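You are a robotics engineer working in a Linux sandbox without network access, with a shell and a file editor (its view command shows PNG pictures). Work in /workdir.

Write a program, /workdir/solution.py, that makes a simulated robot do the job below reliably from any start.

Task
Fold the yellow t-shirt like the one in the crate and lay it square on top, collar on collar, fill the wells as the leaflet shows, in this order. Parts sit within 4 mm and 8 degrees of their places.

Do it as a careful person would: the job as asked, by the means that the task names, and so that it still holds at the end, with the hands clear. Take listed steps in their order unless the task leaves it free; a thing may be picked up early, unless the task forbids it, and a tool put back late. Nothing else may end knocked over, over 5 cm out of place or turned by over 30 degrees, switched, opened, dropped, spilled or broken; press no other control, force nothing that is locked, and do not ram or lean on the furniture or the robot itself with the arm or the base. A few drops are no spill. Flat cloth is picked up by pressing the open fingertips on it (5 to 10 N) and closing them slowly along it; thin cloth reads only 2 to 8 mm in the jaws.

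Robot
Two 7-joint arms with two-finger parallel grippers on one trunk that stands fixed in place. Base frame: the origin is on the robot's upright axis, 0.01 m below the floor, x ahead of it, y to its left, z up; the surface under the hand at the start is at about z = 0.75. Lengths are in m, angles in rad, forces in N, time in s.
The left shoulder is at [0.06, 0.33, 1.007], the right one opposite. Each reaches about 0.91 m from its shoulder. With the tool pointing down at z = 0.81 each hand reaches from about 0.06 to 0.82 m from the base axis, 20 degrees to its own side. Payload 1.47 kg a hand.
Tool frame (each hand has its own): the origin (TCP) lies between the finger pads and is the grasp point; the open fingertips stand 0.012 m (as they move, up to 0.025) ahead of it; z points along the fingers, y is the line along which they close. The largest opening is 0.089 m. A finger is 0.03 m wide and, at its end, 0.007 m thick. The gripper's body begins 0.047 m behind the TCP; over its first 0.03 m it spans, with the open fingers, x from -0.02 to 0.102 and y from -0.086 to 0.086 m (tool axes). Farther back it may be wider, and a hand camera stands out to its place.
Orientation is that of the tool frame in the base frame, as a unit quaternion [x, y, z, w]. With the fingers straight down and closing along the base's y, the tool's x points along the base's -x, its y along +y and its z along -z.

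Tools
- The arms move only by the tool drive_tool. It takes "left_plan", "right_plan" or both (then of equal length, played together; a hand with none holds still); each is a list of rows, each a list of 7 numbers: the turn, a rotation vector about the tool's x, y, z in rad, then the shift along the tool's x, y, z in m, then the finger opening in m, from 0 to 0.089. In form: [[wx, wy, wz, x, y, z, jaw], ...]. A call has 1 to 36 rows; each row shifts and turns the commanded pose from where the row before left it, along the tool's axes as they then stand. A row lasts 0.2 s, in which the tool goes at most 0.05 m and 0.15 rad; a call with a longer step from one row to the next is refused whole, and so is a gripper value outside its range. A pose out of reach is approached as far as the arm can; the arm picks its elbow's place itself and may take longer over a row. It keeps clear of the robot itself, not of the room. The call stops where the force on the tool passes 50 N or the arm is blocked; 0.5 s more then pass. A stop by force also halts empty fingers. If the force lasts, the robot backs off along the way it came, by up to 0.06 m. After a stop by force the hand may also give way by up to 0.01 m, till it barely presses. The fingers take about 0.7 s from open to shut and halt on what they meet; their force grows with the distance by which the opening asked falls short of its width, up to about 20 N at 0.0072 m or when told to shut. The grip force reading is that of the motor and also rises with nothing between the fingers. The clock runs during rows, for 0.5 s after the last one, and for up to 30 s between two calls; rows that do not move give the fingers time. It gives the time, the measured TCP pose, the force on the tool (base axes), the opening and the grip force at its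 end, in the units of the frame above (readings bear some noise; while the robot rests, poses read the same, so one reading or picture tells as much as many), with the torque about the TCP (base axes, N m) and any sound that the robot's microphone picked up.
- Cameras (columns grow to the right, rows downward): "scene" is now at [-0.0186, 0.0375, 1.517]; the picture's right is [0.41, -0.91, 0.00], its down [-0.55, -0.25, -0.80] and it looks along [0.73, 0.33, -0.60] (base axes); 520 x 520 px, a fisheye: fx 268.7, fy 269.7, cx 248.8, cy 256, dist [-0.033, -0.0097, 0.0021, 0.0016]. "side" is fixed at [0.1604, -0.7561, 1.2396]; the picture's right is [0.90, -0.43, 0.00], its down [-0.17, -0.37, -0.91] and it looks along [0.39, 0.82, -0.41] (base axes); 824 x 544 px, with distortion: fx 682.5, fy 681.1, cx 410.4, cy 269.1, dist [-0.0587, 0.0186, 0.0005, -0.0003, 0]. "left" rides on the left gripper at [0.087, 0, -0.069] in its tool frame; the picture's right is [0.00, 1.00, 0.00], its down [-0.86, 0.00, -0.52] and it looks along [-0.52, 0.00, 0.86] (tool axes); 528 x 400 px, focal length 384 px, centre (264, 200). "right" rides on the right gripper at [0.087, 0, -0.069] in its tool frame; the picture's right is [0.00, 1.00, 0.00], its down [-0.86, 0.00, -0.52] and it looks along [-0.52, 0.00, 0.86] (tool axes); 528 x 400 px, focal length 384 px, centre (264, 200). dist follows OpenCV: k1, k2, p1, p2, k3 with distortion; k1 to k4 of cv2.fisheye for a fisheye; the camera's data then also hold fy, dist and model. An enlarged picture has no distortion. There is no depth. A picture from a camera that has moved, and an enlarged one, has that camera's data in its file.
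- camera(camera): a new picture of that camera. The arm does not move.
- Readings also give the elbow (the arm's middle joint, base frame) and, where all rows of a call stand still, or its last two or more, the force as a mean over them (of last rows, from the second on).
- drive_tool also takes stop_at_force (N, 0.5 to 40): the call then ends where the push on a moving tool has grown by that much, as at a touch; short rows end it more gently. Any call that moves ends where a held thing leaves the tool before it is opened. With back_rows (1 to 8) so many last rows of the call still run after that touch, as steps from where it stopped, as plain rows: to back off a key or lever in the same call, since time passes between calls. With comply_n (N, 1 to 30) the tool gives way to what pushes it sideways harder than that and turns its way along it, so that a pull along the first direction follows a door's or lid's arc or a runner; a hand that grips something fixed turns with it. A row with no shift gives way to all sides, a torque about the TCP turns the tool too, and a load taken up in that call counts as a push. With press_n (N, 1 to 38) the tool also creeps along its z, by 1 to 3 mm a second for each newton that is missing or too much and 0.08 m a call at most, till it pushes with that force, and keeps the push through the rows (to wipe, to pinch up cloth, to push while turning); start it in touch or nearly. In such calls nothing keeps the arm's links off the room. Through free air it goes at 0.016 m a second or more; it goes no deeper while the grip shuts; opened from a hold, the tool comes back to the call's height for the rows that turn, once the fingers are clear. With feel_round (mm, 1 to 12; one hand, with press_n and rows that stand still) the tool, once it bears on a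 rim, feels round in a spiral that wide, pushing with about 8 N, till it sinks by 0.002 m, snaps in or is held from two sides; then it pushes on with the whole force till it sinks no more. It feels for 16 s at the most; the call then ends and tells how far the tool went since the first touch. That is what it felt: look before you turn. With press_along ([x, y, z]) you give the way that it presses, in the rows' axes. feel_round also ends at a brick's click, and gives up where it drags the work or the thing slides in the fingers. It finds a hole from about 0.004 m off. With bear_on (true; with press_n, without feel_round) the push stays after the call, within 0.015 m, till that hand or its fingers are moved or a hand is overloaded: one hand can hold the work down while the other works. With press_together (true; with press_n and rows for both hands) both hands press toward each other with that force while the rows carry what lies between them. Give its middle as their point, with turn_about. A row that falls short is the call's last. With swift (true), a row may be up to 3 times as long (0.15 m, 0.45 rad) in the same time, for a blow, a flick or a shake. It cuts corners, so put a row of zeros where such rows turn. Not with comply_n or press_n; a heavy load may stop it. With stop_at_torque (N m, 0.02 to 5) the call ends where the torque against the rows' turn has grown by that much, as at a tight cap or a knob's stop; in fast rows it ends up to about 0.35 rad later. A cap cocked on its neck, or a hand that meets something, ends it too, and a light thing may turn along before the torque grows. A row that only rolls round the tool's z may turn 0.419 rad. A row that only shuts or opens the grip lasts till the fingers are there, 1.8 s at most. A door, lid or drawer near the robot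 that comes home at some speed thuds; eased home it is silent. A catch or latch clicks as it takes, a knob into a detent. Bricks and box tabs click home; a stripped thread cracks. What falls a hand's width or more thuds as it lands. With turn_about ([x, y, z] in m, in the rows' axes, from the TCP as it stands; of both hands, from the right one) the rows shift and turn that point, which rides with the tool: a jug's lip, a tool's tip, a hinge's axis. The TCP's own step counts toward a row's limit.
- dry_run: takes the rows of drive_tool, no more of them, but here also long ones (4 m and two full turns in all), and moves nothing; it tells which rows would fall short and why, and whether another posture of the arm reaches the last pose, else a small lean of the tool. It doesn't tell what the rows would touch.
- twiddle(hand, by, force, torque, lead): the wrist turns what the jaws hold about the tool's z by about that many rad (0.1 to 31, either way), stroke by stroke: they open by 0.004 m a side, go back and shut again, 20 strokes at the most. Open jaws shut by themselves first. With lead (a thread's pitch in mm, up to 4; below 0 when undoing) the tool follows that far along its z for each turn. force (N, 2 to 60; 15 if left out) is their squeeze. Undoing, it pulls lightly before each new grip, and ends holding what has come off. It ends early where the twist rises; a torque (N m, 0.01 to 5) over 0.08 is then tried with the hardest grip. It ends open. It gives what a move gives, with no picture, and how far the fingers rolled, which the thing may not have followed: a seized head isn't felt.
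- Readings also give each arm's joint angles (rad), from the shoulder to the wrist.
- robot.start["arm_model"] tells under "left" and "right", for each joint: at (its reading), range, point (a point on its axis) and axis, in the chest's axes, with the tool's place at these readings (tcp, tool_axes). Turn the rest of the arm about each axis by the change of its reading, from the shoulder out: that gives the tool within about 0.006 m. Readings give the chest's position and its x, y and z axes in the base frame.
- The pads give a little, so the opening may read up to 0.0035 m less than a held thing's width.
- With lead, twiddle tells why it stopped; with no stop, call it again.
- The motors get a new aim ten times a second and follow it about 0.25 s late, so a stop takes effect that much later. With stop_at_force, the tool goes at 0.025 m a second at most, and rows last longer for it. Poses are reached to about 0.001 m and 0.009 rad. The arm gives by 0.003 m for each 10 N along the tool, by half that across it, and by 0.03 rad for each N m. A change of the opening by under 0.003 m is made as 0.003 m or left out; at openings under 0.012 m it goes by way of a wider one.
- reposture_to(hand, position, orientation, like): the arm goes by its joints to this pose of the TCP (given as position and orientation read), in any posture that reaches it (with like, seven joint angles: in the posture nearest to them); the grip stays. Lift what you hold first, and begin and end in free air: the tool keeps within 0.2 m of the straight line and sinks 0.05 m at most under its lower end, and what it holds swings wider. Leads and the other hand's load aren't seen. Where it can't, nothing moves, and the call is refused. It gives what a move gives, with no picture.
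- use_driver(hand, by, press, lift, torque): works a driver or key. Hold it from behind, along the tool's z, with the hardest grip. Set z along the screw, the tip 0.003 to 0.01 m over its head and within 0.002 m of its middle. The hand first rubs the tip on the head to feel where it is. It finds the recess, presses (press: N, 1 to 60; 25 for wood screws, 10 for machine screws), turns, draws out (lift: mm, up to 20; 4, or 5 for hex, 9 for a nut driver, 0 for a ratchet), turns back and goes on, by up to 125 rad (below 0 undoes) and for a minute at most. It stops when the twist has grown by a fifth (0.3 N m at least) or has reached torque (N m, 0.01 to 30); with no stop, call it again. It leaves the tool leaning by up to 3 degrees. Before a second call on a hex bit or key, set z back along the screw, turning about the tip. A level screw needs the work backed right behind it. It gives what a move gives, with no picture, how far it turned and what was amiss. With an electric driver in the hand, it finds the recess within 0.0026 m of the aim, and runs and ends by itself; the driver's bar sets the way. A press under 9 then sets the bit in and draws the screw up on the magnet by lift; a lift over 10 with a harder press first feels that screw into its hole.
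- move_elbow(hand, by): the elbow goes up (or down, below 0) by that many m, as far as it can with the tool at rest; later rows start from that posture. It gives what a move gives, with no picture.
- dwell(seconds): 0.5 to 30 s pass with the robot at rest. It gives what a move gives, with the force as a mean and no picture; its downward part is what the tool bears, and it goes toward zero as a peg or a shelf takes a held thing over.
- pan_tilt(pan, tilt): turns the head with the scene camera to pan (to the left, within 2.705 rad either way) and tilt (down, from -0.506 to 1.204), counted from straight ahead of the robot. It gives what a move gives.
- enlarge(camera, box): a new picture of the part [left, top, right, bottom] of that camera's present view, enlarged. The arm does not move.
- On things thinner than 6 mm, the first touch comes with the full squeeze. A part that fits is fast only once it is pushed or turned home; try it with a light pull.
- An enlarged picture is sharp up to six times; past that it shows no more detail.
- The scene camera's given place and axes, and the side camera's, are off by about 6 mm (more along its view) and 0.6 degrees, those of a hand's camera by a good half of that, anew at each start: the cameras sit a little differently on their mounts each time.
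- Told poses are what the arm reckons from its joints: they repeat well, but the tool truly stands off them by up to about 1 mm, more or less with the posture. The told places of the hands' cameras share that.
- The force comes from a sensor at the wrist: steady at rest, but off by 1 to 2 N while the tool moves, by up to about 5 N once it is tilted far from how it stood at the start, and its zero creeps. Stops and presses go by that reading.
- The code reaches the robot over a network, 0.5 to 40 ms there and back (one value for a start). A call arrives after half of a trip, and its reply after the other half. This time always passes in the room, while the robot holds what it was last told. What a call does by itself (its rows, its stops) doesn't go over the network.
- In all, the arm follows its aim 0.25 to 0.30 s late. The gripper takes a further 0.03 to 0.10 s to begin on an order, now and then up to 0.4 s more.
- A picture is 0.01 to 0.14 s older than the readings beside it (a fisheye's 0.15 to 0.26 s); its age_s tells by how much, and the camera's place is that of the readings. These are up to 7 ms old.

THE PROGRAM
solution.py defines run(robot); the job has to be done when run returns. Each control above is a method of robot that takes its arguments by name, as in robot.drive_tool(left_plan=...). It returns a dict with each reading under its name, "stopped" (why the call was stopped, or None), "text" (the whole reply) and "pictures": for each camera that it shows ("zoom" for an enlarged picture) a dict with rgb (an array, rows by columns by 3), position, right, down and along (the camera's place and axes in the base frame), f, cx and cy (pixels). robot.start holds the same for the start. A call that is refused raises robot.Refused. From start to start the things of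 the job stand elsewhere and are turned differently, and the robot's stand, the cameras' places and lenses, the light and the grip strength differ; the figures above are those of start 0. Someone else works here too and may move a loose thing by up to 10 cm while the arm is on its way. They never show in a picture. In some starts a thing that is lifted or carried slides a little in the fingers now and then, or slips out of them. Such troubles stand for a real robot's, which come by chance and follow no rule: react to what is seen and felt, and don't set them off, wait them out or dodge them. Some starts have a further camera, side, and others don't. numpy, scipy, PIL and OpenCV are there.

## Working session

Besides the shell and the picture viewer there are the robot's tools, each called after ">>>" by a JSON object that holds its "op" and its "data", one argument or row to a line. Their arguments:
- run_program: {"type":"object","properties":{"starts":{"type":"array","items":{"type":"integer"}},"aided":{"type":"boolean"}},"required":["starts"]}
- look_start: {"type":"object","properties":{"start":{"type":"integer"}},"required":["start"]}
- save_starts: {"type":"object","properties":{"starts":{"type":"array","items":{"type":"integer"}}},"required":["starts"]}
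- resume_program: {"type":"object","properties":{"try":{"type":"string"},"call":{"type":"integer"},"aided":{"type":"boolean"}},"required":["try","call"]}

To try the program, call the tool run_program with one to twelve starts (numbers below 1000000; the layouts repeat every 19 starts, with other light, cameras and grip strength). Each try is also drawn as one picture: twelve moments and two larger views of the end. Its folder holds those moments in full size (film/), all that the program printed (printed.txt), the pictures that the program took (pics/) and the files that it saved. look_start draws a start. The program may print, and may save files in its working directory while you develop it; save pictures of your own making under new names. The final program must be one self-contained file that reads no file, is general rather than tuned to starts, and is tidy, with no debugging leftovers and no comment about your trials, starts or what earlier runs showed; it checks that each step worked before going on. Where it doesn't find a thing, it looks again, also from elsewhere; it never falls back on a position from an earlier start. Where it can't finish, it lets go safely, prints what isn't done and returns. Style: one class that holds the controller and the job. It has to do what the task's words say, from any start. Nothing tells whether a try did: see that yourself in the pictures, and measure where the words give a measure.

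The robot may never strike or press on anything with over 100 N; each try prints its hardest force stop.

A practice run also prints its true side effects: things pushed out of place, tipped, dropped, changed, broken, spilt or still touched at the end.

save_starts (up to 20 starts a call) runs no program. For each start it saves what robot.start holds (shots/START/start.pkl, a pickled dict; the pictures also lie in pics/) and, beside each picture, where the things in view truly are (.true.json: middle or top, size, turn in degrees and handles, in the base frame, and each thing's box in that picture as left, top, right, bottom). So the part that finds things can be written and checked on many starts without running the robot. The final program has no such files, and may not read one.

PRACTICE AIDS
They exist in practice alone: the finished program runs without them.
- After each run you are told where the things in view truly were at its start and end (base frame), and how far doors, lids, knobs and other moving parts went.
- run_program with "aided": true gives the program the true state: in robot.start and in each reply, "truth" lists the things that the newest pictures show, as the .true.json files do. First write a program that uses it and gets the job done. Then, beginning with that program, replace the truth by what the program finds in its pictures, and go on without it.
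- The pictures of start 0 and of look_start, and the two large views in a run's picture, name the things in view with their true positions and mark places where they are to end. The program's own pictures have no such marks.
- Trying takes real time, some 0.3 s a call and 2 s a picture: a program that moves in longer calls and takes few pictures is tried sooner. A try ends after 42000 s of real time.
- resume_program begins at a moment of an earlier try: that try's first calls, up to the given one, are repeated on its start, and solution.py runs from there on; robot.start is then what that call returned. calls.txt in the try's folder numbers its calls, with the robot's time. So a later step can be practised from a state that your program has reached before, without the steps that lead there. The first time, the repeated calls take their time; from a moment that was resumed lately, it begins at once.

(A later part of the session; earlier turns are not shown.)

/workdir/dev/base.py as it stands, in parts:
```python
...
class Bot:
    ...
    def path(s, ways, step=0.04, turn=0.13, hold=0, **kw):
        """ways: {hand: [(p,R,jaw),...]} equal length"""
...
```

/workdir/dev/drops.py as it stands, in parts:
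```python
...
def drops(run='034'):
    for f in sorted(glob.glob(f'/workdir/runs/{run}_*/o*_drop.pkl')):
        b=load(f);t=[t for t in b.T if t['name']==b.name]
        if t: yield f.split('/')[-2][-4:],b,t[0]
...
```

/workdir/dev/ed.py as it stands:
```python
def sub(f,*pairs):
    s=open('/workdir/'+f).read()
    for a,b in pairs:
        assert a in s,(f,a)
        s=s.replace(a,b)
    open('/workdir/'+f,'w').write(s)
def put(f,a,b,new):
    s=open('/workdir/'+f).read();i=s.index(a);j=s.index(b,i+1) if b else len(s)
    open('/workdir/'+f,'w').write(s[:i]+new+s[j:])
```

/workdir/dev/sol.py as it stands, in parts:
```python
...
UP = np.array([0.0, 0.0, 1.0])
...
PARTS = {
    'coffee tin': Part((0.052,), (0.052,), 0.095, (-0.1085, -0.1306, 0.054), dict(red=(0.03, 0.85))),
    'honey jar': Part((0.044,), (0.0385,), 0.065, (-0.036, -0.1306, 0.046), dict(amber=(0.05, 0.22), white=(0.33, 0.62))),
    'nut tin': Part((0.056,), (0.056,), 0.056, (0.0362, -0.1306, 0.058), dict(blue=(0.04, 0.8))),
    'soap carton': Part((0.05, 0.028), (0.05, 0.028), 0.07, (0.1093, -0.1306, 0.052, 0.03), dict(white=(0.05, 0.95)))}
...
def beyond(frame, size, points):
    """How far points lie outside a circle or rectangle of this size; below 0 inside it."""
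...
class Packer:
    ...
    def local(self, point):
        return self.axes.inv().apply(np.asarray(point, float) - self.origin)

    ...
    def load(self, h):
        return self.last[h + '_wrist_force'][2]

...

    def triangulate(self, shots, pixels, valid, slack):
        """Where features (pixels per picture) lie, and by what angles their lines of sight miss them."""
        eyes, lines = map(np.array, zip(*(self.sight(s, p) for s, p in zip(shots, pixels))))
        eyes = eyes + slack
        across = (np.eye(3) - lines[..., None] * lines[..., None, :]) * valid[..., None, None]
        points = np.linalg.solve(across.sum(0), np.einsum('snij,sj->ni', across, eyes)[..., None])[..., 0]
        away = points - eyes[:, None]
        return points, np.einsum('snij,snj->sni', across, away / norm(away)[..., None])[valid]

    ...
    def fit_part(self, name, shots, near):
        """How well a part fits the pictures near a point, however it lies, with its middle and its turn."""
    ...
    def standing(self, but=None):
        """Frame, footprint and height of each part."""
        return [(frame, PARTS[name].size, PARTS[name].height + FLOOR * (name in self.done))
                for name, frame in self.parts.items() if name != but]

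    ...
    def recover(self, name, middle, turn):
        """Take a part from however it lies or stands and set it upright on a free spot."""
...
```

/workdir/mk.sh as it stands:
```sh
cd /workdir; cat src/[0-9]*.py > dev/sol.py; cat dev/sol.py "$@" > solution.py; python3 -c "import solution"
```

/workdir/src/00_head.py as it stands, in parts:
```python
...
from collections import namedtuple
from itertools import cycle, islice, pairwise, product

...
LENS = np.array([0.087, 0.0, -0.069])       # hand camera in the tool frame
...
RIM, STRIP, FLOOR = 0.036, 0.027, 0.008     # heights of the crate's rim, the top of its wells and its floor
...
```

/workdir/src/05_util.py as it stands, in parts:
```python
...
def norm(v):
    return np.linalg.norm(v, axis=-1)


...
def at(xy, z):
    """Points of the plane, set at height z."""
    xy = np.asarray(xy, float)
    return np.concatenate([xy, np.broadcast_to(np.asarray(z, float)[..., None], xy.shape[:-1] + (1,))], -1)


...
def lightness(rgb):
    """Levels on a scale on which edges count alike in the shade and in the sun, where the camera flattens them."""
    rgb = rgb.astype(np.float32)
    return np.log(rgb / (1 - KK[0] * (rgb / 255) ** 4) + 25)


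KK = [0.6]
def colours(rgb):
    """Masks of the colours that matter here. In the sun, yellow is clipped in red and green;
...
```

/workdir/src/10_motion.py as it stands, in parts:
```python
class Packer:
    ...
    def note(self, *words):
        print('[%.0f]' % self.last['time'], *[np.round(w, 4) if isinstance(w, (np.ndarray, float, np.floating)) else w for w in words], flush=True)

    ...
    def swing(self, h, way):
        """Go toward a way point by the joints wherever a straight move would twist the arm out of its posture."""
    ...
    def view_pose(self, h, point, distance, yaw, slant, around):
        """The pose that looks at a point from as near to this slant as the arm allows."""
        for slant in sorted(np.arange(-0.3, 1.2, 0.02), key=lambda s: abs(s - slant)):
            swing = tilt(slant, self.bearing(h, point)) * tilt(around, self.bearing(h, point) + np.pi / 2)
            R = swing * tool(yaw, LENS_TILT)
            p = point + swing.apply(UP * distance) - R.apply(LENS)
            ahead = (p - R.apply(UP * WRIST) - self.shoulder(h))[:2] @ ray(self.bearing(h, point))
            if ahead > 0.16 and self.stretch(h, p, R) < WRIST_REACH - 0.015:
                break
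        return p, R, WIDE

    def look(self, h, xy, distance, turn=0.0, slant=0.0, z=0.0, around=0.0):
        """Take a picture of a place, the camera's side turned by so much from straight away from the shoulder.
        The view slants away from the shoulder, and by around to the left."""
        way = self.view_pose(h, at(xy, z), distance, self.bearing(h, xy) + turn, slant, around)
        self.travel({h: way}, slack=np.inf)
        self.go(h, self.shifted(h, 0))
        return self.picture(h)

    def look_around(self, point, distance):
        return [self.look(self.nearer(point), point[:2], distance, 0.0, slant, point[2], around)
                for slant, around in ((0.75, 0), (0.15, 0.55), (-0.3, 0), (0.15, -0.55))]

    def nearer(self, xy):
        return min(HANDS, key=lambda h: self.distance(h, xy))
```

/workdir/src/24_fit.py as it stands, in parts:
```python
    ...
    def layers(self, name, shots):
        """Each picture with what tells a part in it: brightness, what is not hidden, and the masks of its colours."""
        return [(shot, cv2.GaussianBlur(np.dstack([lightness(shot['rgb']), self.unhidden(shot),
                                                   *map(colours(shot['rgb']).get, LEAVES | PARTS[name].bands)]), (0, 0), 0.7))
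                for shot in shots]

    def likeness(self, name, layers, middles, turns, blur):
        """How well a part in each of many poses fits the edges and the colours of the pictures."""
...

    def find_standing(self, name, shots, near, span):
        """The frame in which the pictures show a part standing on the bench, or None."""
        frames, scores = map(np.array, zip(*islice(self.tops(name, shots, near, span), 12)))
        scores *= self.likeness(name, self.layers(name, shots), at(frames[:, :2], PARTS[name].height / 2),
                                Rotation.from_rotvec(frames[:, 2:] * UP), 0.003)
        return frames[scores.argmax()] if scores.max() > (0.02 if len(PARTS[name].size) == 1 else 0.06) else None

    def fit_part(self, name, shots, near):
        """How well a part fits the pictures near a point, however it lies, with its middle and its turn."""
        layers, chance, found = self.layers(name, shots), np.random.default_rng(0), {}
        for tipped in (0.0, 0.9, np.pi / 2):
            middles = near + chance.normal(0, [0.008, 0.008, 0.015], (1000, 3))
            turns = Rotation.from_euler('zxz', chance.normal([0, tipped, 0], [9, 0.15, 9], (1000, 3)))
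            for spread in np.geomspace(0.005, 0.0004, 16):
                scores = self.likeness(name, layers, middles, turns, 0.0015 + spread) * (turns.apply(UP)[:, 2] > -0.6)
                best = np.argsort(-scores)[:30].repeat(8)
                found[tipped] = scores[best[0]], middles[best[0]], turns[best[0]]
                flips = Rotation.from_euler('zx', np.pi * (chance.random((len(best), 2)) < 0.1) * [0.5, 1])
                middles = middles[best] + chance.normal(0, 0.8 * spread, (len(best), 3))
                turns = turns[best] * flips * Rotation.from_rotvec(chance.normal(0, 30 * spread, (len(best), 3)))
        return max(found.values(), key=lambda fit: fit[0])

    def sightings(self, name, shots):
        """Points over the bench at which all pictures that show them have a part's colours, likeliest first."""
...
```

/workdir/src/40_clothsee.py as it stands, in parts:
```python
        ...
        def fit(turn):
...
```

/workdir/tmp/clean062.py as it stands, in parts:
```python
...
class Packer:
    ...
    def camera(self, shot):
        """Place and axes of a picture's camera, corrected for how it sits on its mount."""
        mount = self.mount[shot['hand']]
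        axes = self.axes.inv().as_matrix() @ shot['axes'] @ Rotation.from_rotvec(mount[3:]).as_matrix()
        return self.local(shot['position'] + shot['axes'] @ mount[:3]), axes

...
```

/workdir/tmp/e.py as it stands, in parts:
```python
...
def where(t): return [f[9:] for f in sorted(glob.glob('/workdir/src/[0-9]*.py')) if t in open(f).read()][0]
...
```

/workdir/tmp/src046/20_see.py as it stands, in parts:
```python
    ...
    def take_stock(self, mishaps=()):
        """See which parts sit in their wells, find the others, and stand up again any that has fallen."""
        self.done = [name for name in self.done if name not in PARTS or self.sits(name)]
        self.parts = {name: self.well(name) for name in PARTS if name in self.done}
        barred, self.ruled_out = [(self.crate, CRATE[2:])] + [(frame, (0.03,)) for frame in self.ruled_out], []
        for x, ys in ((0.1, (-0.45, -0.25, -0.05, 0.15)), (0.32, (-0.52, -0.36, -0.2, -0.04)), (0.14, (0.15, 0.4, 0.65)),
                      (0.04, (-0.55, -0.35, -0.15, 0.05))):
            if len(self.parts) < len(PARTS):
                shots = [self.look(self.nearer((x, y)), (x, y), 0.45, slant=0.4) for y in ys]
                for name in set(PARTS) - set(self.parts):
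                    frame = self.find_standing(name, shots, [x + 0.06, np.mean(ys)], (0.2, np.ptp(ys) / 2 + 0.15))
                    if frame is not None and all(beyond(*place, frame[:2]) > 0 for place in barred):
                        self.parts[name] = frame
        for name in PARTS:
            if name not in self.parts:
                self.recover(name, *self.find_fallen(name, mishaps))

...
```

View /workdir/tmp/a.png

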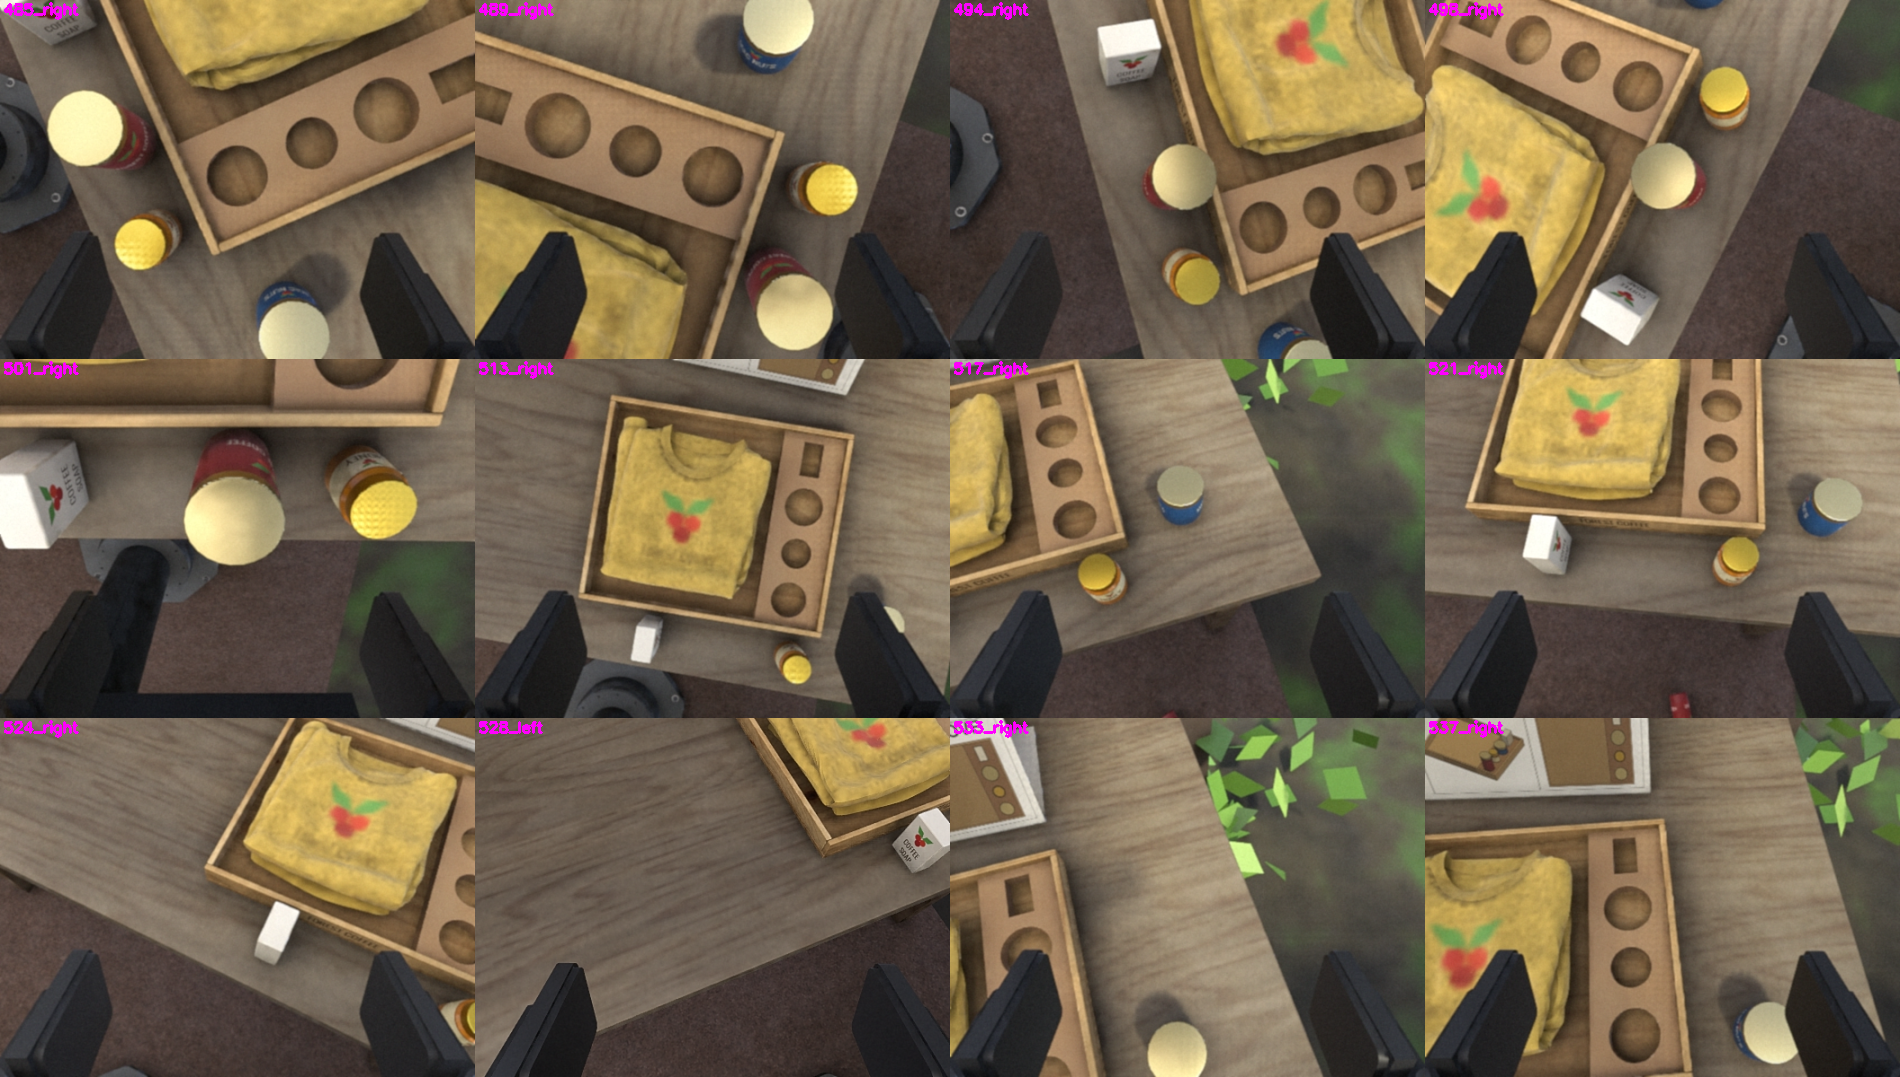

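```bash
cd /workdir && for i in $(seq 56); do [ -f tmp/cmpk.pkl ] && break; sleep 10; done; ls -la tmp/cmpk.pkl; cat tmp/cmpk.log; cat dev/replay.py; ls tmp | grep -i -c rep
```

```text
-rw-r--r-- 1 agent agent 286604 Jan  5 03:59 tmp/cmpk.pkl
"""replay(dir): a Packer that has redone the survey on a clean run's pictures (cached); b.S = all balanced shots, b.i = next index"""
import sys,glob,os,pickle
sys.path.insert(0,'/workdir/dev')
from stage import *
class Replay(Packer):
    V={}
    def note(self,*a): pass
    def snap(self,*a): pass
    def park(self,*h): pass
    def look(self,h,*a,**k):
        s=self.S[self.i];self.i+=1
        assert s['hand']==h,(s['name'],h)
        return s
def replay(d,most=260):
    b=Replay(R);d='/workdir/runs/'+d.split('/')[-1]
    F=sorted(glob.glob(d+'/pics/*t.png'),key=lambda f:int(f.split('/')[-1].split('_')[0]))
    F=[f for f in F if int(f.split('/')[-1].split('_')[0])>0][:most];b.S=[]
    for n,f in enumerate(F):
        s=shot(f);s['hand']=s['name'].split('_')[1];b.jaw={h:WIDE if n<24 else 0 for h in HANDS};b.S.append(b.balanced(s))
    b.i=0;c='/workdir/tmp/rp_'+d.split('/')[-1]+'.pkl'
    if os.path.exists(c): b.__dict__.update(pickle.load(open(c,'rb')))
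    else:
        b.survey();pickle.dump({k:getattr(b,k) for k in('origin','axes','mount','crate','i')},open(c,'wb'))
    return b
def one(d):
    cv2.setNumThreads(1)
    try: b=replay(d,30);return d[-13:],b.i,np.round(b.crate,3)
    except Exception as e: return d,repr(e)
if __name__=='__main__':
    from multiprocessing import Pool
    D=[d for p in sys.argv[1].split(',') for d in sorted(glob.glob('/workdir/runs/'+p))]
    for r in Pool(4).imap(one,D): print(*r,flush=True)
0
```

```bash
cd /workdir && cat > tmp/k2.py <<'E'
import pickle,numpy as np
R=pickle.load(open('/workdir/tmp/cmpk.pkl','rb'))
np.set_printoptions(precision=3,suppress=True,linewidth=200)
C=np.array([r['crate'] for r in R]);print('crate shift mm',np.abs(C[:,0,:2]-C[:,1,:2]).max()*1000,'score',C[:,:,3].min(0),C[:,:,3].mean(0))
for name in ['coffee tin','honey jar','nut tin','soap carton']:
    A=np.array([[r['stock'][name,k] for k in (0,0.6)] for r in R])
    sh=np.linalg.norm(A[:,0,:2]-A[:,1,:2],axis=1)
    print(name,'shift>2mm',[(R[i]['d'],round(sh[i],3),A[i,:,4]) for i in np.where(sh>0.002)[0]])
    for k in (0,1):
        o=np.argsort(A[:,k,4])[:5];f=np.argsort(-A[:,k,5])[:4]
        print('  k',k,'lowest',[(R[i]['d'],round(float(A[i,k,4]),3)) for i in o],'false',[(R[i]['d'],round(float(A[i,k,5]),3)) for i in f])
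for dist in (0.27,0.3):
  for name in ['coffee tin','honey jar','nut tin','soap carton']:
    A=np.array([res for r in R for d,n,res in r['close'] if d==dist and n==name]);D=[r['d'] for r in R for d,n,res in r['close'] if d==dist and n==name]
    if not len(A):continue
    sh=np.linalg.norm(A[:,0,:2]-A[:,1,:2],axis=1)*1000;g=A[:,0,3]>0.35
    print(dist,name,len(A),'shift',np.percentile(sh[g],[50,90,100]),'low',[(D[i],A[i,:,3]) for i in np.argsort(A[:,0,3])[:5]])
E
python tmp/k2.py
```

```text
crate shift mm 0.15000000000001124 score [0.594 0.621] [0.687 0.725]
coffee tin shift>2mm []
  k 0 lowest [('2006', 0.024), ('3032', 0.055), ('2009', 0.067), ('3024', 0.079), ('3016', 0.085)] false [('3025', 0.003), ('3015', 0.003), ('3034', 0.003), ('2003', 0.003)]
  k 1 lowest [('2006', 0.028), ('3032', 0.064), ('2009', 0.094), ('3024', 0.096), ('3013', 0.099)] false [('3015', 0.006), ('3034', 0.005), ('3010', 0.004), ('3029', 0.004)]
honey jar shift>2mm [('3044', np.float64(0.345), array([0.04 , 0.052]))]
  k 0 lowest [('3029', 0.027), ('3027', 0.032), ('3010', 0.033), ('3011', 0.034), ('3003', 0.035)] false [('3016', 0.007), ('3014', 0.007), ('3033', 0.007), ('3036', 0.006)]
  k 1 lowest [('3027', 0.036), ('3029', 0.037), ('3010', 0.038), ('3003', 0.041), ('3017', 0.042)] false [('3044', 0.044), ('3033', 0.01), ('3014', 0.01), ('3036', 0.009)]
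nut tin shift>2mm []
  k 0 lowest [('3010', 0.028), ('2006', 0.033), ('3029', 0.038), ('3015', 0.047), ('3007', 0.049)] false [('3013', 0.006), ('2006', 0.006), ('3032', 0.006), ('3035', 0.006)]
  k 1 lowest [('2006', 0.047), ('3010', 0.049), ('3029', 0.05), ('3007', 0.057), ('2000', 0.066)] false [('3035', 0.007), ('3032', 0.007), ('2006', 0.007), ('3013', 0.007)]
soap carton shift>2mm []
  k 0 lowest [('3038', 0.043), ('3041', 0.136), ('3002', 0.158), ('3029', 0.164), ('2003', 0.173)] false [('3010', 0.024), ('2008', 0.021), ('3038', 0.017), ('3034', 0.015)]
  k 1 lowest [('3038', 0.162), ('2003', 0.225), ('3029', 0.256), ('3000', 0.285), ('3041', 0.293)] false [('3010', 0.089), ('2008', 0.039), ('3038', 0.038), ('2010', 0.023)]
0.27 coffee tin 76 shift [0.   0.15 0.55] low [('3044', array([0.587, 0.722])), ('3006', array([0.62 , 0.729])), ('3024', array([0.656, 0.696])), ('3020', array([0.671, 0.716])), ('3020', array([0.685, 0.726]))]
0.27 honey jar 116 shift [0.    0.15  0.212] low [('3039', array([0.672, 0.72 ])), ('3024', array([0.674, 0.722])), ('3015', array([0.683, 0.747])), ('3019', array([0.684, 0.703])), ('3004', array([0.692, 0.744]))]
0.27 nut tin 304 shift [0.1   2.226 4.504] low [('3005', array([0.206, 0.221])), ('3010', array([0.212, 0.227])), ('3007', array([0.213, 0.217])), ('2009', array([0.214, 0.273])), ('2007', array([0.214, 0.222]))]
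0.27 soap carton 94 shift [0.    0.212 0.75 ] low [('3041', array([0.574, 0.764])), ('3041', array([0.599, 0.742])), ('3015', array([0.637, 0.783])), ('3020', array([0.65 , 0.746])), ('3046', array([0.655, 0.795]))]
0.3 coffee tin 59 shift [0.    0.105 0.21 ] low [('3044', array([0.197, 0.194])), ('2006', array([0.706, 0.716])), ('3007', array([0.717, 0.733])), ('3031', array([0.718, 0.75 ])), ('3009', array([0.721, 0.747]))]
0.3 honey jar 211 shift [0.    0.148 0.82 ] low [('2006', array([0.194, 0.219])), ('3011', array([0.211, 0.217])), ('2005', array([0.214, 0.225])), ('3000', array([0.216, 0.243])), ('2004', array([0.222, 0.241]))]
0.3 nut tin 221 shift [0.    0.615 3.466] low [('3031', array([0.199, 0.237])), ('3032', array([0.214, 0.233])), ('3029', array([0.243, 0.283])), ('3019', array([0.248, 0.278])), ('2003', array([0.254, 0.289]))]
0.3 soap carton 100 shift [ 0.     0.612 14.6  ] low [('2007', array([0.155, 0.157])), ('3006', array([0.312, 0.334])), ('3044', array([0.315, 0.365])), ('3025', array([0.322, 0.365])), ('3015', array([0.34 , 0.539]))]
```

```bash
cd /workdir && cat dev/drops.py; cat dev/ed.py; cat dev/strip.py; cat dev/hooks.py dev/d8.py dev/tail.py; ls runs/034*/o*drop.pkl | wc -l
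```

```text
import sys;sys.path.insert(0,'/workdir/dev')
from cm import *
def drops(run='034'):
    for f in sorted(glob.glob(f'/workdir/runs/{run}_*/o*_drop.pkl')):
        b=load(f);t=[t for t in b.T if t['name']==b.name]
        if t: yield f.split('/')[-2][-4:],b,t[0]
def crop(b,s,c,im=None,r=0.075,n=150):
    u=b.project(s,c);k=s['f']*r/norm(b.camera(s)[0]-c)
    M=np.array([[n/2/k,0,n/2-u[0]*n/2/k],[0,n/2/k,n/2-u[1]*n/2/k]])
    return cv2.warpAffine(s['rgb'] if im is None else im,M,(n,n),flags=cv2.INTER_AREA)
if __name__=='__main__':
    ims=[];lab=[]
    for s,b,t in sorted(drops(),key=lambda d:d[1].name):
        ims+=[crop(b,b.shots[k],b.local(t['centre'])) for k in (0,3)];lab+=[s,t.get('tilt')]
    show(ims,10,1,lab)
def sub(f,*pairs):
    s=open('/workdir/'+f).read()
    for a,b in pairs:
        assert a in s,(f,a)
        s=s.replace(a,b)
    open('/workdir/'+f,'w').write(s)
def put(f,a,b,new):
    s=open('/workdir/'+f).read();i=s.index(a);j=s.index(b,i+1) if b else len(s)
    open('/workdir/'+f,'w').write(s[:i]+new+s[j:])
import re,glob,ast
s=''.join(open(f).read() for f in sorted(glob.glob('/workdir/src/[0-9]*.py')))
s=re.sub(r"    def note\(self.*\n.*\n\n","",s)
s=re.sub(r"(?m)^ +self\.(note|snap|end|trouble)\(.*\)\n","",s)
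while 'self.V.get(' in s:
    i=s.index('self.V.get(');j=i+11;d=1
    while d: d+={'(':1,')':-1}.get(s[j],0);j+=1
    s=s[:i]+s[i+11:j-1].split(', ',1)[1]+s[j:]
s=s.replace("Refused as e:","Refused:")
s=re.sub(r"\n*(?=^(def|class) )","\n\n\n",s,flags=re.M)
s=re.sub(r"\n{4,}","\n\n\n",s).rstrip()+"\n\n\ndef run(robot):\n    Packer(robot).run()\n"
assert 'self.V' not in s and 'note(' not in s
t=ast.parse(s)
for f in ast.walk(t):
    if isinstance(f,ast.FunctionDef):
        if len(re.findall(r'\b'+f.name+r'\b',s))<2 and f.name!='__init__': print('unused def',f.name)
        st={n.id for n in ast.walk(f) if isinstance(n,ast.Name) and isinstance(n.ctx,ast.Store)}|{a.arg for a in f.args.args}
        un=st-{n.id for n in ast.walk(f) if isinstance(n,ast.Name) and isinstance(n.ctx,ast.Load)}-{'_'}
        if un: print('unused',f.name,un)
open('/workdir/solution.py','w').write(s);print(s.count('\n'),'lines, widest',max(map(len,s.split('\n'))))

import os, pickle, time, traceback, sys
START = int(os.getcwd().split('start')[-1].split('_')[0]) if 'start' in os.getcwd() else -1
class Dev(Packer):
    V = {}; count = 0; t0 = time.time()
    def snap(self, name):
        r = self.robot.camera(camera='scene'); self.count += 1
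        cv2.imwrite('c%02d_%s.png' % (self.count, name), r['pictures']['scene']['rgb'][..., ::-1])
        self.tell(name, r)
        if name == 'mid': self.dump(name)
    def tell(self, name, r):
        for t in r.get('truth') or []:
            if t['name'] == 'yellow t-shirt':
                self.keys = self.local(t['own_corners'] + [t['neck']])
                self.note('TRUE', name, '%.0fmin' % ((time.time() - self.t0) / 60), np.round(1000 * self.keys).astype(int).tolist(), t['lies_open'], 'top', t['top_z'] - self.origin[2])
                if name == 'end': self.note('BOXTRUE', np.round(1000 * inward(self.pile(), self.local(t['corners'] + [t['neck']])[:, :2])).astype(int).tolist())
    def dump(self, name):
        pickle.dump({k: v for k, v in self.__dict__.items() if k not in ('robot', 'bench', 'last')}, open('o%02d_%s.pkl' % (self.count, name), 'wb'))
    def restore(self, f):
        self.__dict__.update(pickle.load(open('/workdir/runs/' + f, 'rb')))
        self.model = self.model or pickle.load(open('/workdir/shots/0/start.pkl', 'rb'))['arm_model']
    def end(self, name='end'):
        self.count += 1; self.tell(name, self.robot.camera(camera=self.shots[0]['hand'])); self.dump(name)
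    def observe(self, *a, **k):
        P = super().observe(*a, **k); self.end('obs')
        return P
    def trouble(self):
        print('   AT', [(f.name, f.lineno) for f in traceback.extract_tb(sys.exc_info()[2])]); self.snap('trouble')
        for t in self.robot.camera(camera='right').get('truth', []) + self.robot.camera(camera='left').get('truth', []):
            if t['name'] in self.parts and norm(self.local(t['centre'])[:2] - self.parts[t['name']][:2]) > 0.004: self.note('MOVED', t['name'], self.local(t['centre']), self.parts[t['name']], t['tilt'])
    def work(self):
        try: super().work()
        except Exception: print('   AT', [(f.name, f.lineno) for f in traceback.extract_tb(sys.exc_info()[2])]); self.snap('trouble'); raise

def run(robot):
    b = Dev(robot)
    b.V = dict(rounds=9, tries=2, mid=(0.06, 0.07)[START % 2])
    b.note(b.V)
    b.run()
_run = run
def run(robot):
    import sys, traceback
    out = sys.stdout
    sys.stdout = open('log.txt', 'w')
    try:
        _run(robot)
    except Exception:
        traceback.print_exc(file=sys.stdout); print(repr(sys.exc_info()[1]), file=out)
    finally:
        sys.stdout.close(); sys.stdout = out
28
```

```bash
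cd /workdir && cat dev/cm.py | head -30; sh mk.sh; cp tmp/clean062.py solution.py; cat > tmp/k3.py <<'E'
import sys;sys.path.insert(0,'/workdir/dev')
from drops import *
s,b,t=next(drops());print(len(b.shots),t,[k for k in b.__dict__])
for x in b.shots: print(b.camera(x)[0])
E
python tmp/k3.py
```

```text
import sys,glob;sys.path.insert(0,'/workdir/dev')
from off import *
def load(f):
    b=Packer(Fake);b.__dict__.update(pickle.load(open(f,'rb')));return b
def ortho(b,low=(-0.06,-0.3),high=(0.6,0.72),cell=0.002,z=0.004,keys=True,S=None):
    XY=grid(low,high,cell);tot=0;cnt=0
    for s in S or b.shots:
        w=b.sample(s,cv2.distanceTransform(np.pad(b.unhidden(s)[1:-1,1:-1],1).astype(np.uint8),cv2.DIST_L2,3),at(XY,z))**6
        tot=tot+w[...,None]*b.sample(s,s['rgb'],at(XY,z));cnt=cnt+w
    im=np.ascontiguousarray((tot/np.maximum(cnt,1e-9)[...,None]).astype(np.uint8))
    if keys and hasattr(b,'keys'):
        for k,c in zip(b.keys,[(255,0,0),(255,0,255),(0,0,255),(0,255,255),(255,255,255)]):
            i=((k[:2]-low)/cell).astype(int);cv2.circle(im,(int(i[1]),int(i[0])),3,c,-1)
    return np.ascontiguousarray(im[::-1,::-1])
if __name__=='__main__':
    run,starts,pat,cols=sys.argv[1],sys.argv[2].split(','),sys.argv[3],int(sys.argv[4]);cell=float(sys.argv[5]) if len(sys.argv)>5 else 0.003
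    box=[float(x) for x in sys.argv[6].split(',')] if len(sys.argv)>6 else (-0.06,-0.2,0.58,0.72)
    if starts==['all']: starts=[d.split('start')[-1] for d in sorted(glob.glob(f'/workdir/runs/{run}_start*'))]
    ims=[];lab=[]
    for s in starts:
      for p in pat.split(','):
        p,*ix=p.split(':')
        F=sorted(glob.glob(f'/workdir/runs/{run}_start{s}/[oc][0-9][0-9]_{p}.*'),key=lambda f:f.split('/')[-1][1:3])
        if ix: F=[F[int(i)] if -len(F)<=int(i)<len(F) else None for i in ix]
        for f in F:
            W,H=int((box[3]-box[1])/cell),int((box[2]-box[0])/cell)
            im=np.zeros((H,W,3),np.uint8) if f is None else ortho(load(f),box[:2],box[2:],cell,z=0.04 if 'end' in f else 0.004) if f.endswith('pkl') else cv2.imread(f)[120:440,30:490,::-1]
            ims.append(cv2.resize(im,(W,H)));lab.append(s+' '+(f.split('/')[-1][:-4] if f else ''))
    show(ims,cols,1,lab)
5 {'name': 'coffee tin', 'centre': [0.602, -0.473, 0.776], 'size': [0.052, 0.052, 0.095], 'yaw': -97.0, 'tilt': 90, 'foot_top_z': [0.749, 0.802]} ['robot', 'last', 'model', 'origin', 'axes', 'jaw', 'holding', 'parked', 'mount', 'greys', 'crate', 'berths', 'line', 'fold_line', 'bench', 'shots', 'cloth', 'heaped', 'folded', 'parts', 'ruled_out', 'done', 'T', 'name', 'xy', 'count']
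[ 0.159  -0.4878  0.3573]
[ 0.0627 -0.4649  0.343 ]
[ 0.0659 -0.4652  0.3435]
[-0.0558 -0.4328  0.2719]
[ 0.2526 -0.5119  0.3415]
```

```bash
cd /workdir && cat > tmp/k3.py <<'E'
import sys;sys.path.insert(0,'/workdir/dev')
from drops import *
D=list(drops())
def one(i):
    cv2.setNumThreads(1)
    s,b,t=D[i];c=b.local(t['centre']);out=[s,b.name[:5],t['tilt']]
    for k in (0,0.6):
        KK[0]=k
        sc,m,R=b.fit_part(b.name,b.shots,b.fit_part(b.name,b.shots,c+[0.008,-0.006,0.005])[1])
        fa=max(b.fit_part(o,b.shots,c)[0] for o in PARTS if o!=b.name and o!='soap carton')
        fs=max(b.fit_part('soap carton',b.shots,c+d)[0] for d in ([[0,0,0]] if b.name[0]!='s' else [])+[[0.07,0.04,0]])
        out+=['| %.3f %.1fmm %.0f false %.3f soap %.3f'%(sc,1000*norm(m-c),np.degrees(np.arccos(R.apply(UP)[2])),fa,fs)]
    return out
from multiprocessing import Pool
for o in Pool(2).imap(one,range(len(D))):print(*o,flush=True)
E
timeout 570 python tmp/k3.py
```

```text
1000 coffe 90 | 0.275 1.5mm 91 false 0.008 soap 0.017 | 0.302 2.0mm 90 false 0.011 soap 0.015
1000 nut t 90 | 0.264 1.5mm 90 false 0.065 soap 0.041 | 0.286 1.0mm 89 false 0.082 soap 0.050
1000 honey 50 | 0.294 2.1mm 50 false 0.006 soap 0.150 | 0.314 1.9mm 49 false 0.007 soap 0.161
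1000 soap  0 | 0.507 1.2mm 3 false 0.043 soap 0.074 | 0.571 1.0mm 2 false 0.049 soap 0.072
1001 nut t 90 | 0.275 0.9mm 90 false 0.009 soap 0.032 | 0.290 0.8mm 91 false 0.010 soap 0.035
1001 honey 69 | 0.284 1.5mm 71 false 0.010 soap 0.216 | 0.311 2.3mm 71 false 0.012 soap 0.233
1001 coffe 90 | 0.269 1.3mm 88 false 0.032 soap 0.041 | 0.274 2.1mm 87 false 0.024 soap 0.045
1002 nut t 90 | 0.237 0.8mm 90 false 0.008 soap 0.031 | 0.247 0.5mm 91 false 0.009 soap 0.033
1002 coffe 90 | 0.278 1.0mm 90 false 0.022 soap 0.017 | 0.292 0.9mm 90 false 0.028 soap 0.018
1002 soap  90 | 0.604 1.3mm 90 false 0.057 soap 0.120 | 0.663 0.9mm 90 false 0.076 soap 0.128
1002 honey 3 | 0.160 0.8mm 3 false 0.011 soap 0.197 | 0.176 0.5mm 3 false 0.025 soap 0.208
1003 nut t 90 | 0.265 1.0mm 90 false 0.007 soap 0.018 | 0.279 1.0mm 90 false 0.008 soap 0.022
1005 soap  90 | 0.360 1.2mm 89 false 0.020 soap 0.018 | 0.453 0.8mm 90 false 0.030 soap 0.035
1005 coffe 90 | 0.316 1.5mm 91 false 0.020 soap 0.029 | 0.338 1.8mm 91 false 0.024 soap 0.032
1007 nut t 90 | 0.267 1.6mm 90 false 0.012 soap 0.028 | 0.322 1.6mm 90 false 0.018 soap 0.035
1007 honey 64 | 0.244 2.2mm 59 false 0.013 soap 0.164 | 0.292 2.4mm 60 false 0.016 soap 0.204
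1007 coffe 0 | 0.154 1.5mm 1 false 0.031 soap 0.051 | 0.217 1.1mm 1 false 0.051 soap 0.071
1009 nut t 90 | 0.286 1.4mm 90 false 0.008 soap 0.014 | 0.324 1.3mm 91 false 0.011 soap 0.024
1009 honey 90 | 0.311 2.5mm 91 false 0.007 soap 0.182 | 0.379 2.0mm 90 false 0.009 soap 0.247
1012 soap  90 | 0.475 0.7mm 88 false 0.028 soap 0.050 | 0.601 0.2mm 89 false 0.038 soap 0.053
1014 coffe 90 | 0.317 1.7mm 90 false 0.023 soap 0.040 | 0.369 1.6mm 90 false 0.031 soap 0.060
1014 honey 90 | 0.143 1.2mm 86 false 0.028 soap 0.134 | 0.196 1.7mm 86 false 0.046 soap 0.188
1014 soap  0 | 0.418 0.6mm 2 false 0.032 soap 0.077 | 0.478 1.2mm 2 false 0.035 soap 0.085
1014 nut t 0 | 0.182 2.5mm 6 false 0.025 soap 0.295 | 0.219 1.5mm 6 false 0.037 soap 0.240
1017 honey 90 | 0.327 1.4mm 90 false 0.007 soap 0.127 | 0.357 0.8mm 90 false 0.009 soap 0.158
1017 coffe 90 | 0.261 1.4mm 91 false 0.010 soap 0.050 | 0.269 1.2mm 90 false 0.011 soap 0.050
1017 nut t 19 | 0.326 1.6mm 18 false 0.023 soap 0.134 | 0.351 1.6mm 19 false 0.027 soap 0.165
1017 soap  59 | 0.413 1.0mm 61 false 0.041 soap 0.078 | 0.536 0.5mm 61 false 0.060 soap 0.122
```

```bash
cd /workdir && cat > tmp/e.py <<'E'
import sys;sys.path.insert(0,'/workdir/dev')
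from ed import *
sub('src/05_util.py',("KK[0] * (rgb","0.6 * (rgb"),("KK = [0.6]\n",""))
put('src/24_fit.py',"    def find_standing","    def fit_part",'''    def find_standing(self, name, shots, near, span, barred):
        """The likeliest frame of a part standing on the bench outside the barred shapes, and whether that is sure."""
        tops = (top for top in self.tops(name, shots, near, span) if all(beyond(*shape, top[0][:2]) > 0 for shape in barred))
        frames, scores = map(np.array, zip(*islice(tops, 12)))
        scores *= self.likeness(name, self.layers(name, shots), at(frames[:, :2], PARTS[name].height / 2),
                                Rotation.from_rotvec(frames[:, 2:] * UP), 0.003)
        return frames[scores.argmax()], scores.max() > (0.022 if len(PARTS[name].size) == 1 else 0.095)

''')
put('src/20_see.py',"        for x, ys in ((0.1,","    def triangulate" if False else None,'''        barred.append((np.array([-1.0, 0.0, 0.0]), (2.0, 3.0)))     # in front of the bench
        hints = {name: [] for name in PARTS}
        for x, ys in ((0.1, (-0.45, -0.25, -0.05, 0.15)), (0.32, (-0.52, -0.36, -0.2, -0.04)), (0.14, (0.15, 0.4, 0.65)),
                      (0.04, (-0.55, -0.35, -0.15, 0.05))):
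            if len(self.parts) < len(PARTS):
                shots = [self.look(self.nearer((x, y)), (x, y), 0.45, slant=0.4) for y in ys]
                for name in set(PARTS) - set(self.parts):
                    frame, sure = self.find_standing(name, shots, [x + 0.06, np.mean(ys)], (0.2, np.ptp(ys) / 2 + 0.15), barred)
                    hints[name].append(at(frame[:2], PARTS[name].height / 2))
                    if sure:
                        self.parts[name] = frame
        for name in PARTS:
            if name not in self.parts:
                self.recover(name, *self.find_fallen(name, mishaps, hints[name]))

    def find_fallen(self, name, mishaps, hints):
        """Look for a part's colours, first where things went wrong, then closely at what shows them, and last at the hints.
        Gives the part's middle and its turn."""
        fits, enough = [(0.0,)], 0.09 if len(PARTS[name].size) == 1 else 0.18
        spots = [*mishaps, (0.2, -0.36), (0.2, -0.1), (0.2, 0.2), (0.2, 0.5)]
        for places in chain((self.sightings(name, self.look_around(at(xy, RIM), 0.45)) for xy in spots), [hints]):
            for place in islice(places, 4):
                views = self.look_around(place, 0.31)
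                score, middle, turn = self.fit_part(name, views, self.fit_part(name, views, place)[1])
                self.note('FALLEN', name, place, score, middle, turn.apply(UP))
                if all(beyond(frame, size, middle[:2]) > 0 or middle[2] > top for frame, size, top in self.standing()):
                    fits.append((score, middle, turn))
                if fits[-1][0] > enough + 0.11:
                    break
            score, *pose = max(fits, key=lambda fit: fit[0])
            if score > enough:
                return pose
        raise RuntimeError('the %s is nowhere in sight' % name)
''')
sub('src/00_head.py',("from itertools import cycle","from itertools import chain, cycle"))
sub('src/10_motion.py',('''            p = point + swing.apply(UP * distance) - R.apply(LENS)
''','''            p = point + swing.apply(UP * distance) - R.apply(LENS)
            p += swing.apply(UP) * max(0.0, LOOK_OVER - p[2]) / swing.apply(UP)[2]
'''))
E
grep -n "self.look(\|view_pose" src/4*.py; cat src/40_clothsee.py
```

```text
src/40_clothsee.py:20:        self.shots = [self.look('left', aim, distance, -self.bearing('left', aim)) for aim in aims]
src/40_clothsee.py:68:        self.shots = [self.look(self.nearer(pile), pile[:2], 0.45, turn, 0.0, z) for turn in (0.6, -0.6)]

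    # ------------------------------------------------------------------ seeing the shirt

    def cloth_in(self, shots):
        """Mask of the largest piece of shirt that the pictures show on the bench, or None. Glare beside yellow counts as yellow."""
        votes, count, places = 0.0, 0.0, at(self.bench, 0.005)
        for shot in shots:
            tint = colours(cv2.GaussianBlur(shot['rgb'], (0, 0), 0.8))
            yellow, glare = (self.sample(shot, tint[name].astype(np.float32), places) for name in ('yellow', 'glare'))
            seen = self.sample(shot, self.unhidden(shot), places) > 0.99
            votes = votes + seen * (yellow + glare * (cv2.blur(yellow, (41, 41)) > 0.05) * (self.bench[..., 0] < HEM))
            count = count + seen
        mask = (votes > 0.6 * count) & (self.bench[..., 0] > 0) & (beyond(self.crate, CRATE[2:], self.bench) > 0.012)
        pieces = blobs(cv2.morphologyEx(mask.astype(np.uint8), cv2.MORPH_OPEN, disc(1)))
        return binary_fill_holes(pieces[0]) if pieces and pieces[0].sum() * CELL ** 2 > 0.012 else None

    def observe(self, middle, distance=0.6):
        """Map the shirt on the bench from two sides. Gives the points that it covers."""
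        aims = [np.add(middle, [0, side * 0.2 * distance]) for side in (1, -1)]
        self.shots = [self.look('left', aim, distance, -self.bearing('left', aim)) for aim in aims]
        cloth = self.cloth_in(self.shots)
        if cloth is None:
            raise RuntimeError('the shirt is nowhere in sight')
        self.cloth = cloth
        return self.bench[cloth]

    def print_shows(self, point):
        """Whether the head sees the shirt's print near a point."""
        point = self.axes.apply(point) + self.origin
        way = point - [0, 0, 1.52]
        self.robot.pan_tilt(pan=heading(way), tilt=float(np.arctan2(-way[2], norm(way[:2]))))
        shot = self.robot.enlarge(camera='scene', box=[205, 205, 305, 305])['pictures']['zoom']
        v = np.array([shot['right'], shot['down'], shot['along']]) @ (point - shot['position'])
        tint = colours(cv2.GaussianBlur(shot['rgb'], (0, 0), 1.5))
        near = norm((np.argwhere(tint['red'] | tint['green'])[:, ::-1] - [shot['cx'], shot['cy']]) * v[2] / shot['f'] - v[:2]) < 0.07
        self.note('print', near.sum() * (v[2] / shot['f']) ** 2 * 1e4)
        return near.sum() * (v[2] / shot['f']) ** 2 > 0.0001

    def tints(self, places, plain):
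        """Where among places the last pictures show the shirt's yellow and its print's red, going by a plain part of it.
        Where the sun bleaches the picture, yellow cannot be told from wood and is left out."""
        rgb = np.array([cv2.GaussianBlur(self.sample(shot, shot['rgb'], places), (0, 0), 1) for shot in self.shots])
        seen = np.array([cv2.erode(self.sample(shot, self.unhidden(shot), places), disc(3)) > 0.99 for shot in self.shots])
        yellow, red = (np.log(rgb + 4.0) @ weights for weights in ([-1.5, 2.5, -1], [1, -1.2, 0.2]))
        clear = seen & (rgb[..., 2] < 160)
        return (((yellow > np.median([0.37, *yellow[plain & clear]]) - 0.2) & clear).any(0),
                ((red > np.median(red[plain & seen]) + 0.24) & seen).any(0))

    def face_up(self):
        """Whether the last pictures show the print on the shirt."""
        inner = cv2.erode(self.cloth.astype(np.uint8), disc(10)) > 0
        return self.tints(at(self.bench, 0.005), inner)[1][inner].sum() > BERRIES

    def find_packet(self):
        """The frame of the folded shirt."""
        self.folded = False
        cloth = self.observe((0.16, self.fold_line), 0.45)
        frame, (length, width) = self.box(cloth)
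        self.note('PACKET', frame, length, width, len(cloth) * CELL ** 2 / length / width)
        if not (0.204 < length < 0.27 and 0.181 < width < 0.24) or len(cloth) * CELL ** 2 < 0.82 * length * width:
            raise RuntimeError('the halves do not lie on each other')
        self.folded = True
        return frame

    def inspect_pile(self):
        """How far the cloth passes the pile's edges, [[far, left], [near, right]], and the points of its print's red."""
        pile, z, XY = self.pile(), PILE_TOP + 0.014, grid([-0.22, -0.22], [0.22, 0.22], CELL)
        self.shots = [self.look(self.nearer(pile), pile[:2], 0.45, turn, 0.0, z) for turn in (0.6, -0.6)]
        yellow, red = self.tints(at(outward(pile, XY), z), norm(XY) < 0.09)
        yellow |= beyond(np.zeros(3), PILE[2:], XY) < -0.01
        cloth = XY[blobs(cv2.morphologyEx(yellow.astype(np.uint8), cv2.MORPH_OPEN, disc(2)))[0]]
        berries = XY[red & (norm(XY) < 0.08)]
        over = np.array([cloth.max(0), -cloth.min(0)]) - np.divide(PILE[2:], 2) - 1.5 * CELL
        self.note('OVER', over.ravel(), len(berries) * CELL ** 2, np.median(berries, 0))
        return over, berries

    def find_hem(self, limit):
        """The frame of the strip's hem, as the hands see it beyond a depth while they hold the shoulders over it."""
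        self.shots = [self.picture(h) for h in HANDS]
        mask = 0
        for shot in self.shots:
            yellow = colours(cv2.GaussianBlur(shot['rgb'], (0, 0), 1.5))['yellow'].astype(np.uint8)
            fingers = (np.array([[-0.1, 0.08], [0.1, 1.0]]) * shot['f'] + shot['centre']).astype(int)
            mask = mask | self.sample(shot, cv2.rectangle(yellow, *fingers.tolist(), 0, -1), at(self.bench, 0.012))
        mask &= (self.bench[..., 0] > limit) & (beyond(self.crate, CRATE[2:], self.bench) > 0.012)
        pieces = [piece for piece in blobs(cv2.morphologyEx(mask, cv2.MORPH_OPEN, disc(4))) if piece.sum() * CELL ** 2 > 0.0005]
        if not pieces:
            raise RuntimeError('the hem does not show')
        cloth = self.bench[np.any(pieces, 0)]
        ys = cloth[:, 1].mean() + np.linspace(-0.05, 0.05, 11)
        slope = np.polyfit(ys, [np.max(cloth[:, 0] * (abs(cloth[:, 1] - y) < 0.005)) for y in ys], 1)[0]
        frame = at(cloth.mean(0), np.clip(-0.7 * slope, -0.25, 0.25))
        x, y = inward(frame, cloth).T
        end = np.percentile(x, 98)
        return at(outward(frame, [end, np.percentile(y[x > end - 0.05], [1, 99]).mean()]), frame[2])

    def outside(self, points):
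        """How far points lie outside the shirt as it was last mapped; below 0 inside it."""
        out, inside = (cv2.distanceTransform(m.astype(np.uint8), cv2.DIST_L2, 5) for m in (~self.cloth, self.cloth))
        index = ((points - self.bench[0, 0]) / CELL).astype(np.float32)
        return CELL * cv2.remap(out - inside, index[None, :, ::-1], None, cv2.INTER_LINEAR, borderMode=cv2.BORDER_REPLICATE)[0]

    def fit_shirt(self):
        """The frame of the spread shirt, and how far its body and its top are from lying flat."""
        half = np.concatenate([np.linspace(a, b, int(norm(b - a) / 0.01), endpoint=False) for a, b in zip(SHIRT, SHIRT[1:])])
        edge = np.concatenate([half, half * [1, -1]])
        body = edge[:, 0] > -0.24
        cloth = self.bench[self.cloth]

        def fit(turn):
            x, y = inward(np.array([0, 0, turn]), cloth).T
            hem = np.percentile(x, 99)
            start = at(outward(np.array([0, 0, turn]), [hem, y[x > hem - 0.2].mean()]), turn)
            frame = least_squares(lambda v: self.outside(outward(start + v - 1, edge[body])), np.ones(3),
                                  loss='soft_l1', f_scale=0.003, diff_step=0.003).x - 1 + start
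            off = abs(self.outside(outward(frame, edge)))
            return frame, np.percentile(off[body], 95), np.percentile(off[~body], 90)

        return min(map(fit, (0.0, -0.3, -0.6)), key=lambda result: result[1])

    @staticmethod
    def corner(cloth, tip, inset=0.008):
        """Where and with what heading of the tool to pinch a corner of the cloth."""
        out = unit(tip - cloth[norm(cloth - tip) < 0.05].mean(0))
        return tip - inset * out, wrap(heading(out) + np.pi / 2, np.pi)

    def inland(self, point):
        """The direction that leads from a point of the shirt's edge into it."""
        cloth = self.bench[self.cloth]
        return unit(cloth[np.argsort(norm(cloth - point))[:600]].mean(0) - point)

    def cuffs(self, cloth):
        """Where and how to pinch the cuffs of a shirt that was spread by two tips, or None. They are those two if the hem
        lies broad across the far side. If one tip lies there, well off the middle, the shirt was held by a diagonal."""
        left, right = (cloth[np.argmax(cloth @ [-0.3, side])] for side in (1, -1))
        x, y = inward(at((left + right) / 2, heading(left - right) - np.pi / 2), cloth).T
        far = x > x.max() - 0.05
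        if norm(left - right) < 0.45 or x.max() < 0.11:
            return None
        if np.ptp(y[far]) < 0.28:
            side = np.sign(y[far].mean())
            tip = np.argmax(x + 0.25 * side * y)
            if abs(y[tip]) < 0.05 or (side < 0 and self.distance('right', cloth[tip]) > 1.02):
                return None
            left, right = (cloth[tip], right) if side > 0 else (left, cloth[tip])
        return dict(left=self.corner(cloth, left), right=self.corner(cloth, right))

    @staticmethod
    def loose_end(cloth):
        """Where and how to pinch the end that sticks farthest out of a heap."""
        out = cloth - cloth.mean(0)
        tip = cloth[np.argmax(norm(out) + 0.3 * out[:, 1])]
        lobe = norm(cloth - tip) < 0.06
        way = ray(heading(out[lobe & (norm(out) > norm(out[lobe]).max() - 0.024)].mean(0)) - 0.06)
        return cloth.mean(0) + way * ((out[lobe] @ way).max() - 0.013), wrap(heading(way) + np.pi / 2, np.pi)

    def fan_tips(self, cloth):
        """Where and how to pinch the apex of the fanned shirt and the end of its nearest long lobe."""
        apex = cloth[cloth[:, 1].argmax()]
        away, angle = norm(cloth - apex), np.arctan2(cloth[:, 0] - apex[0], apex[1] - cloth[:, 1])
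        angles = np.arange(-1.2, 1.2, 0.01)
        reach = np.array([away[abs(angle - a) < 0.01].max(initial=0) for a in angles])
        long = np.minimum(np.where(reach == maximum_filter1d(reach, 9), 0.45, 0.495), away.max() - 0.035)
        cuff = cloth[np.argmax(away * (angle < angles[np.argmax(reach > long)] + 0.07))]
        return dict(left=self.corner(cloth, apex), right=self.corner(cloth, cuff))

    @staticmethod
    def box(cloth):
        """Frame and size of the smallest rectangle round the cloth that lies roughly along the bench's axes."""
        boxes = []
        for turn in np.arange(-0.5, 0.5, 0.01):
            low, high = np.percentile(inward(np.array([0, 0, turn]), cloth), [0.5, 99.5], axis=0)
            boxes.append((np.prod(high - low), turn, outward(np.array([0, 0, turn]), (low + high) / 2), high - low))
        _, turn, middle, size = min(boxes)
        return at(middle, turn), size
```

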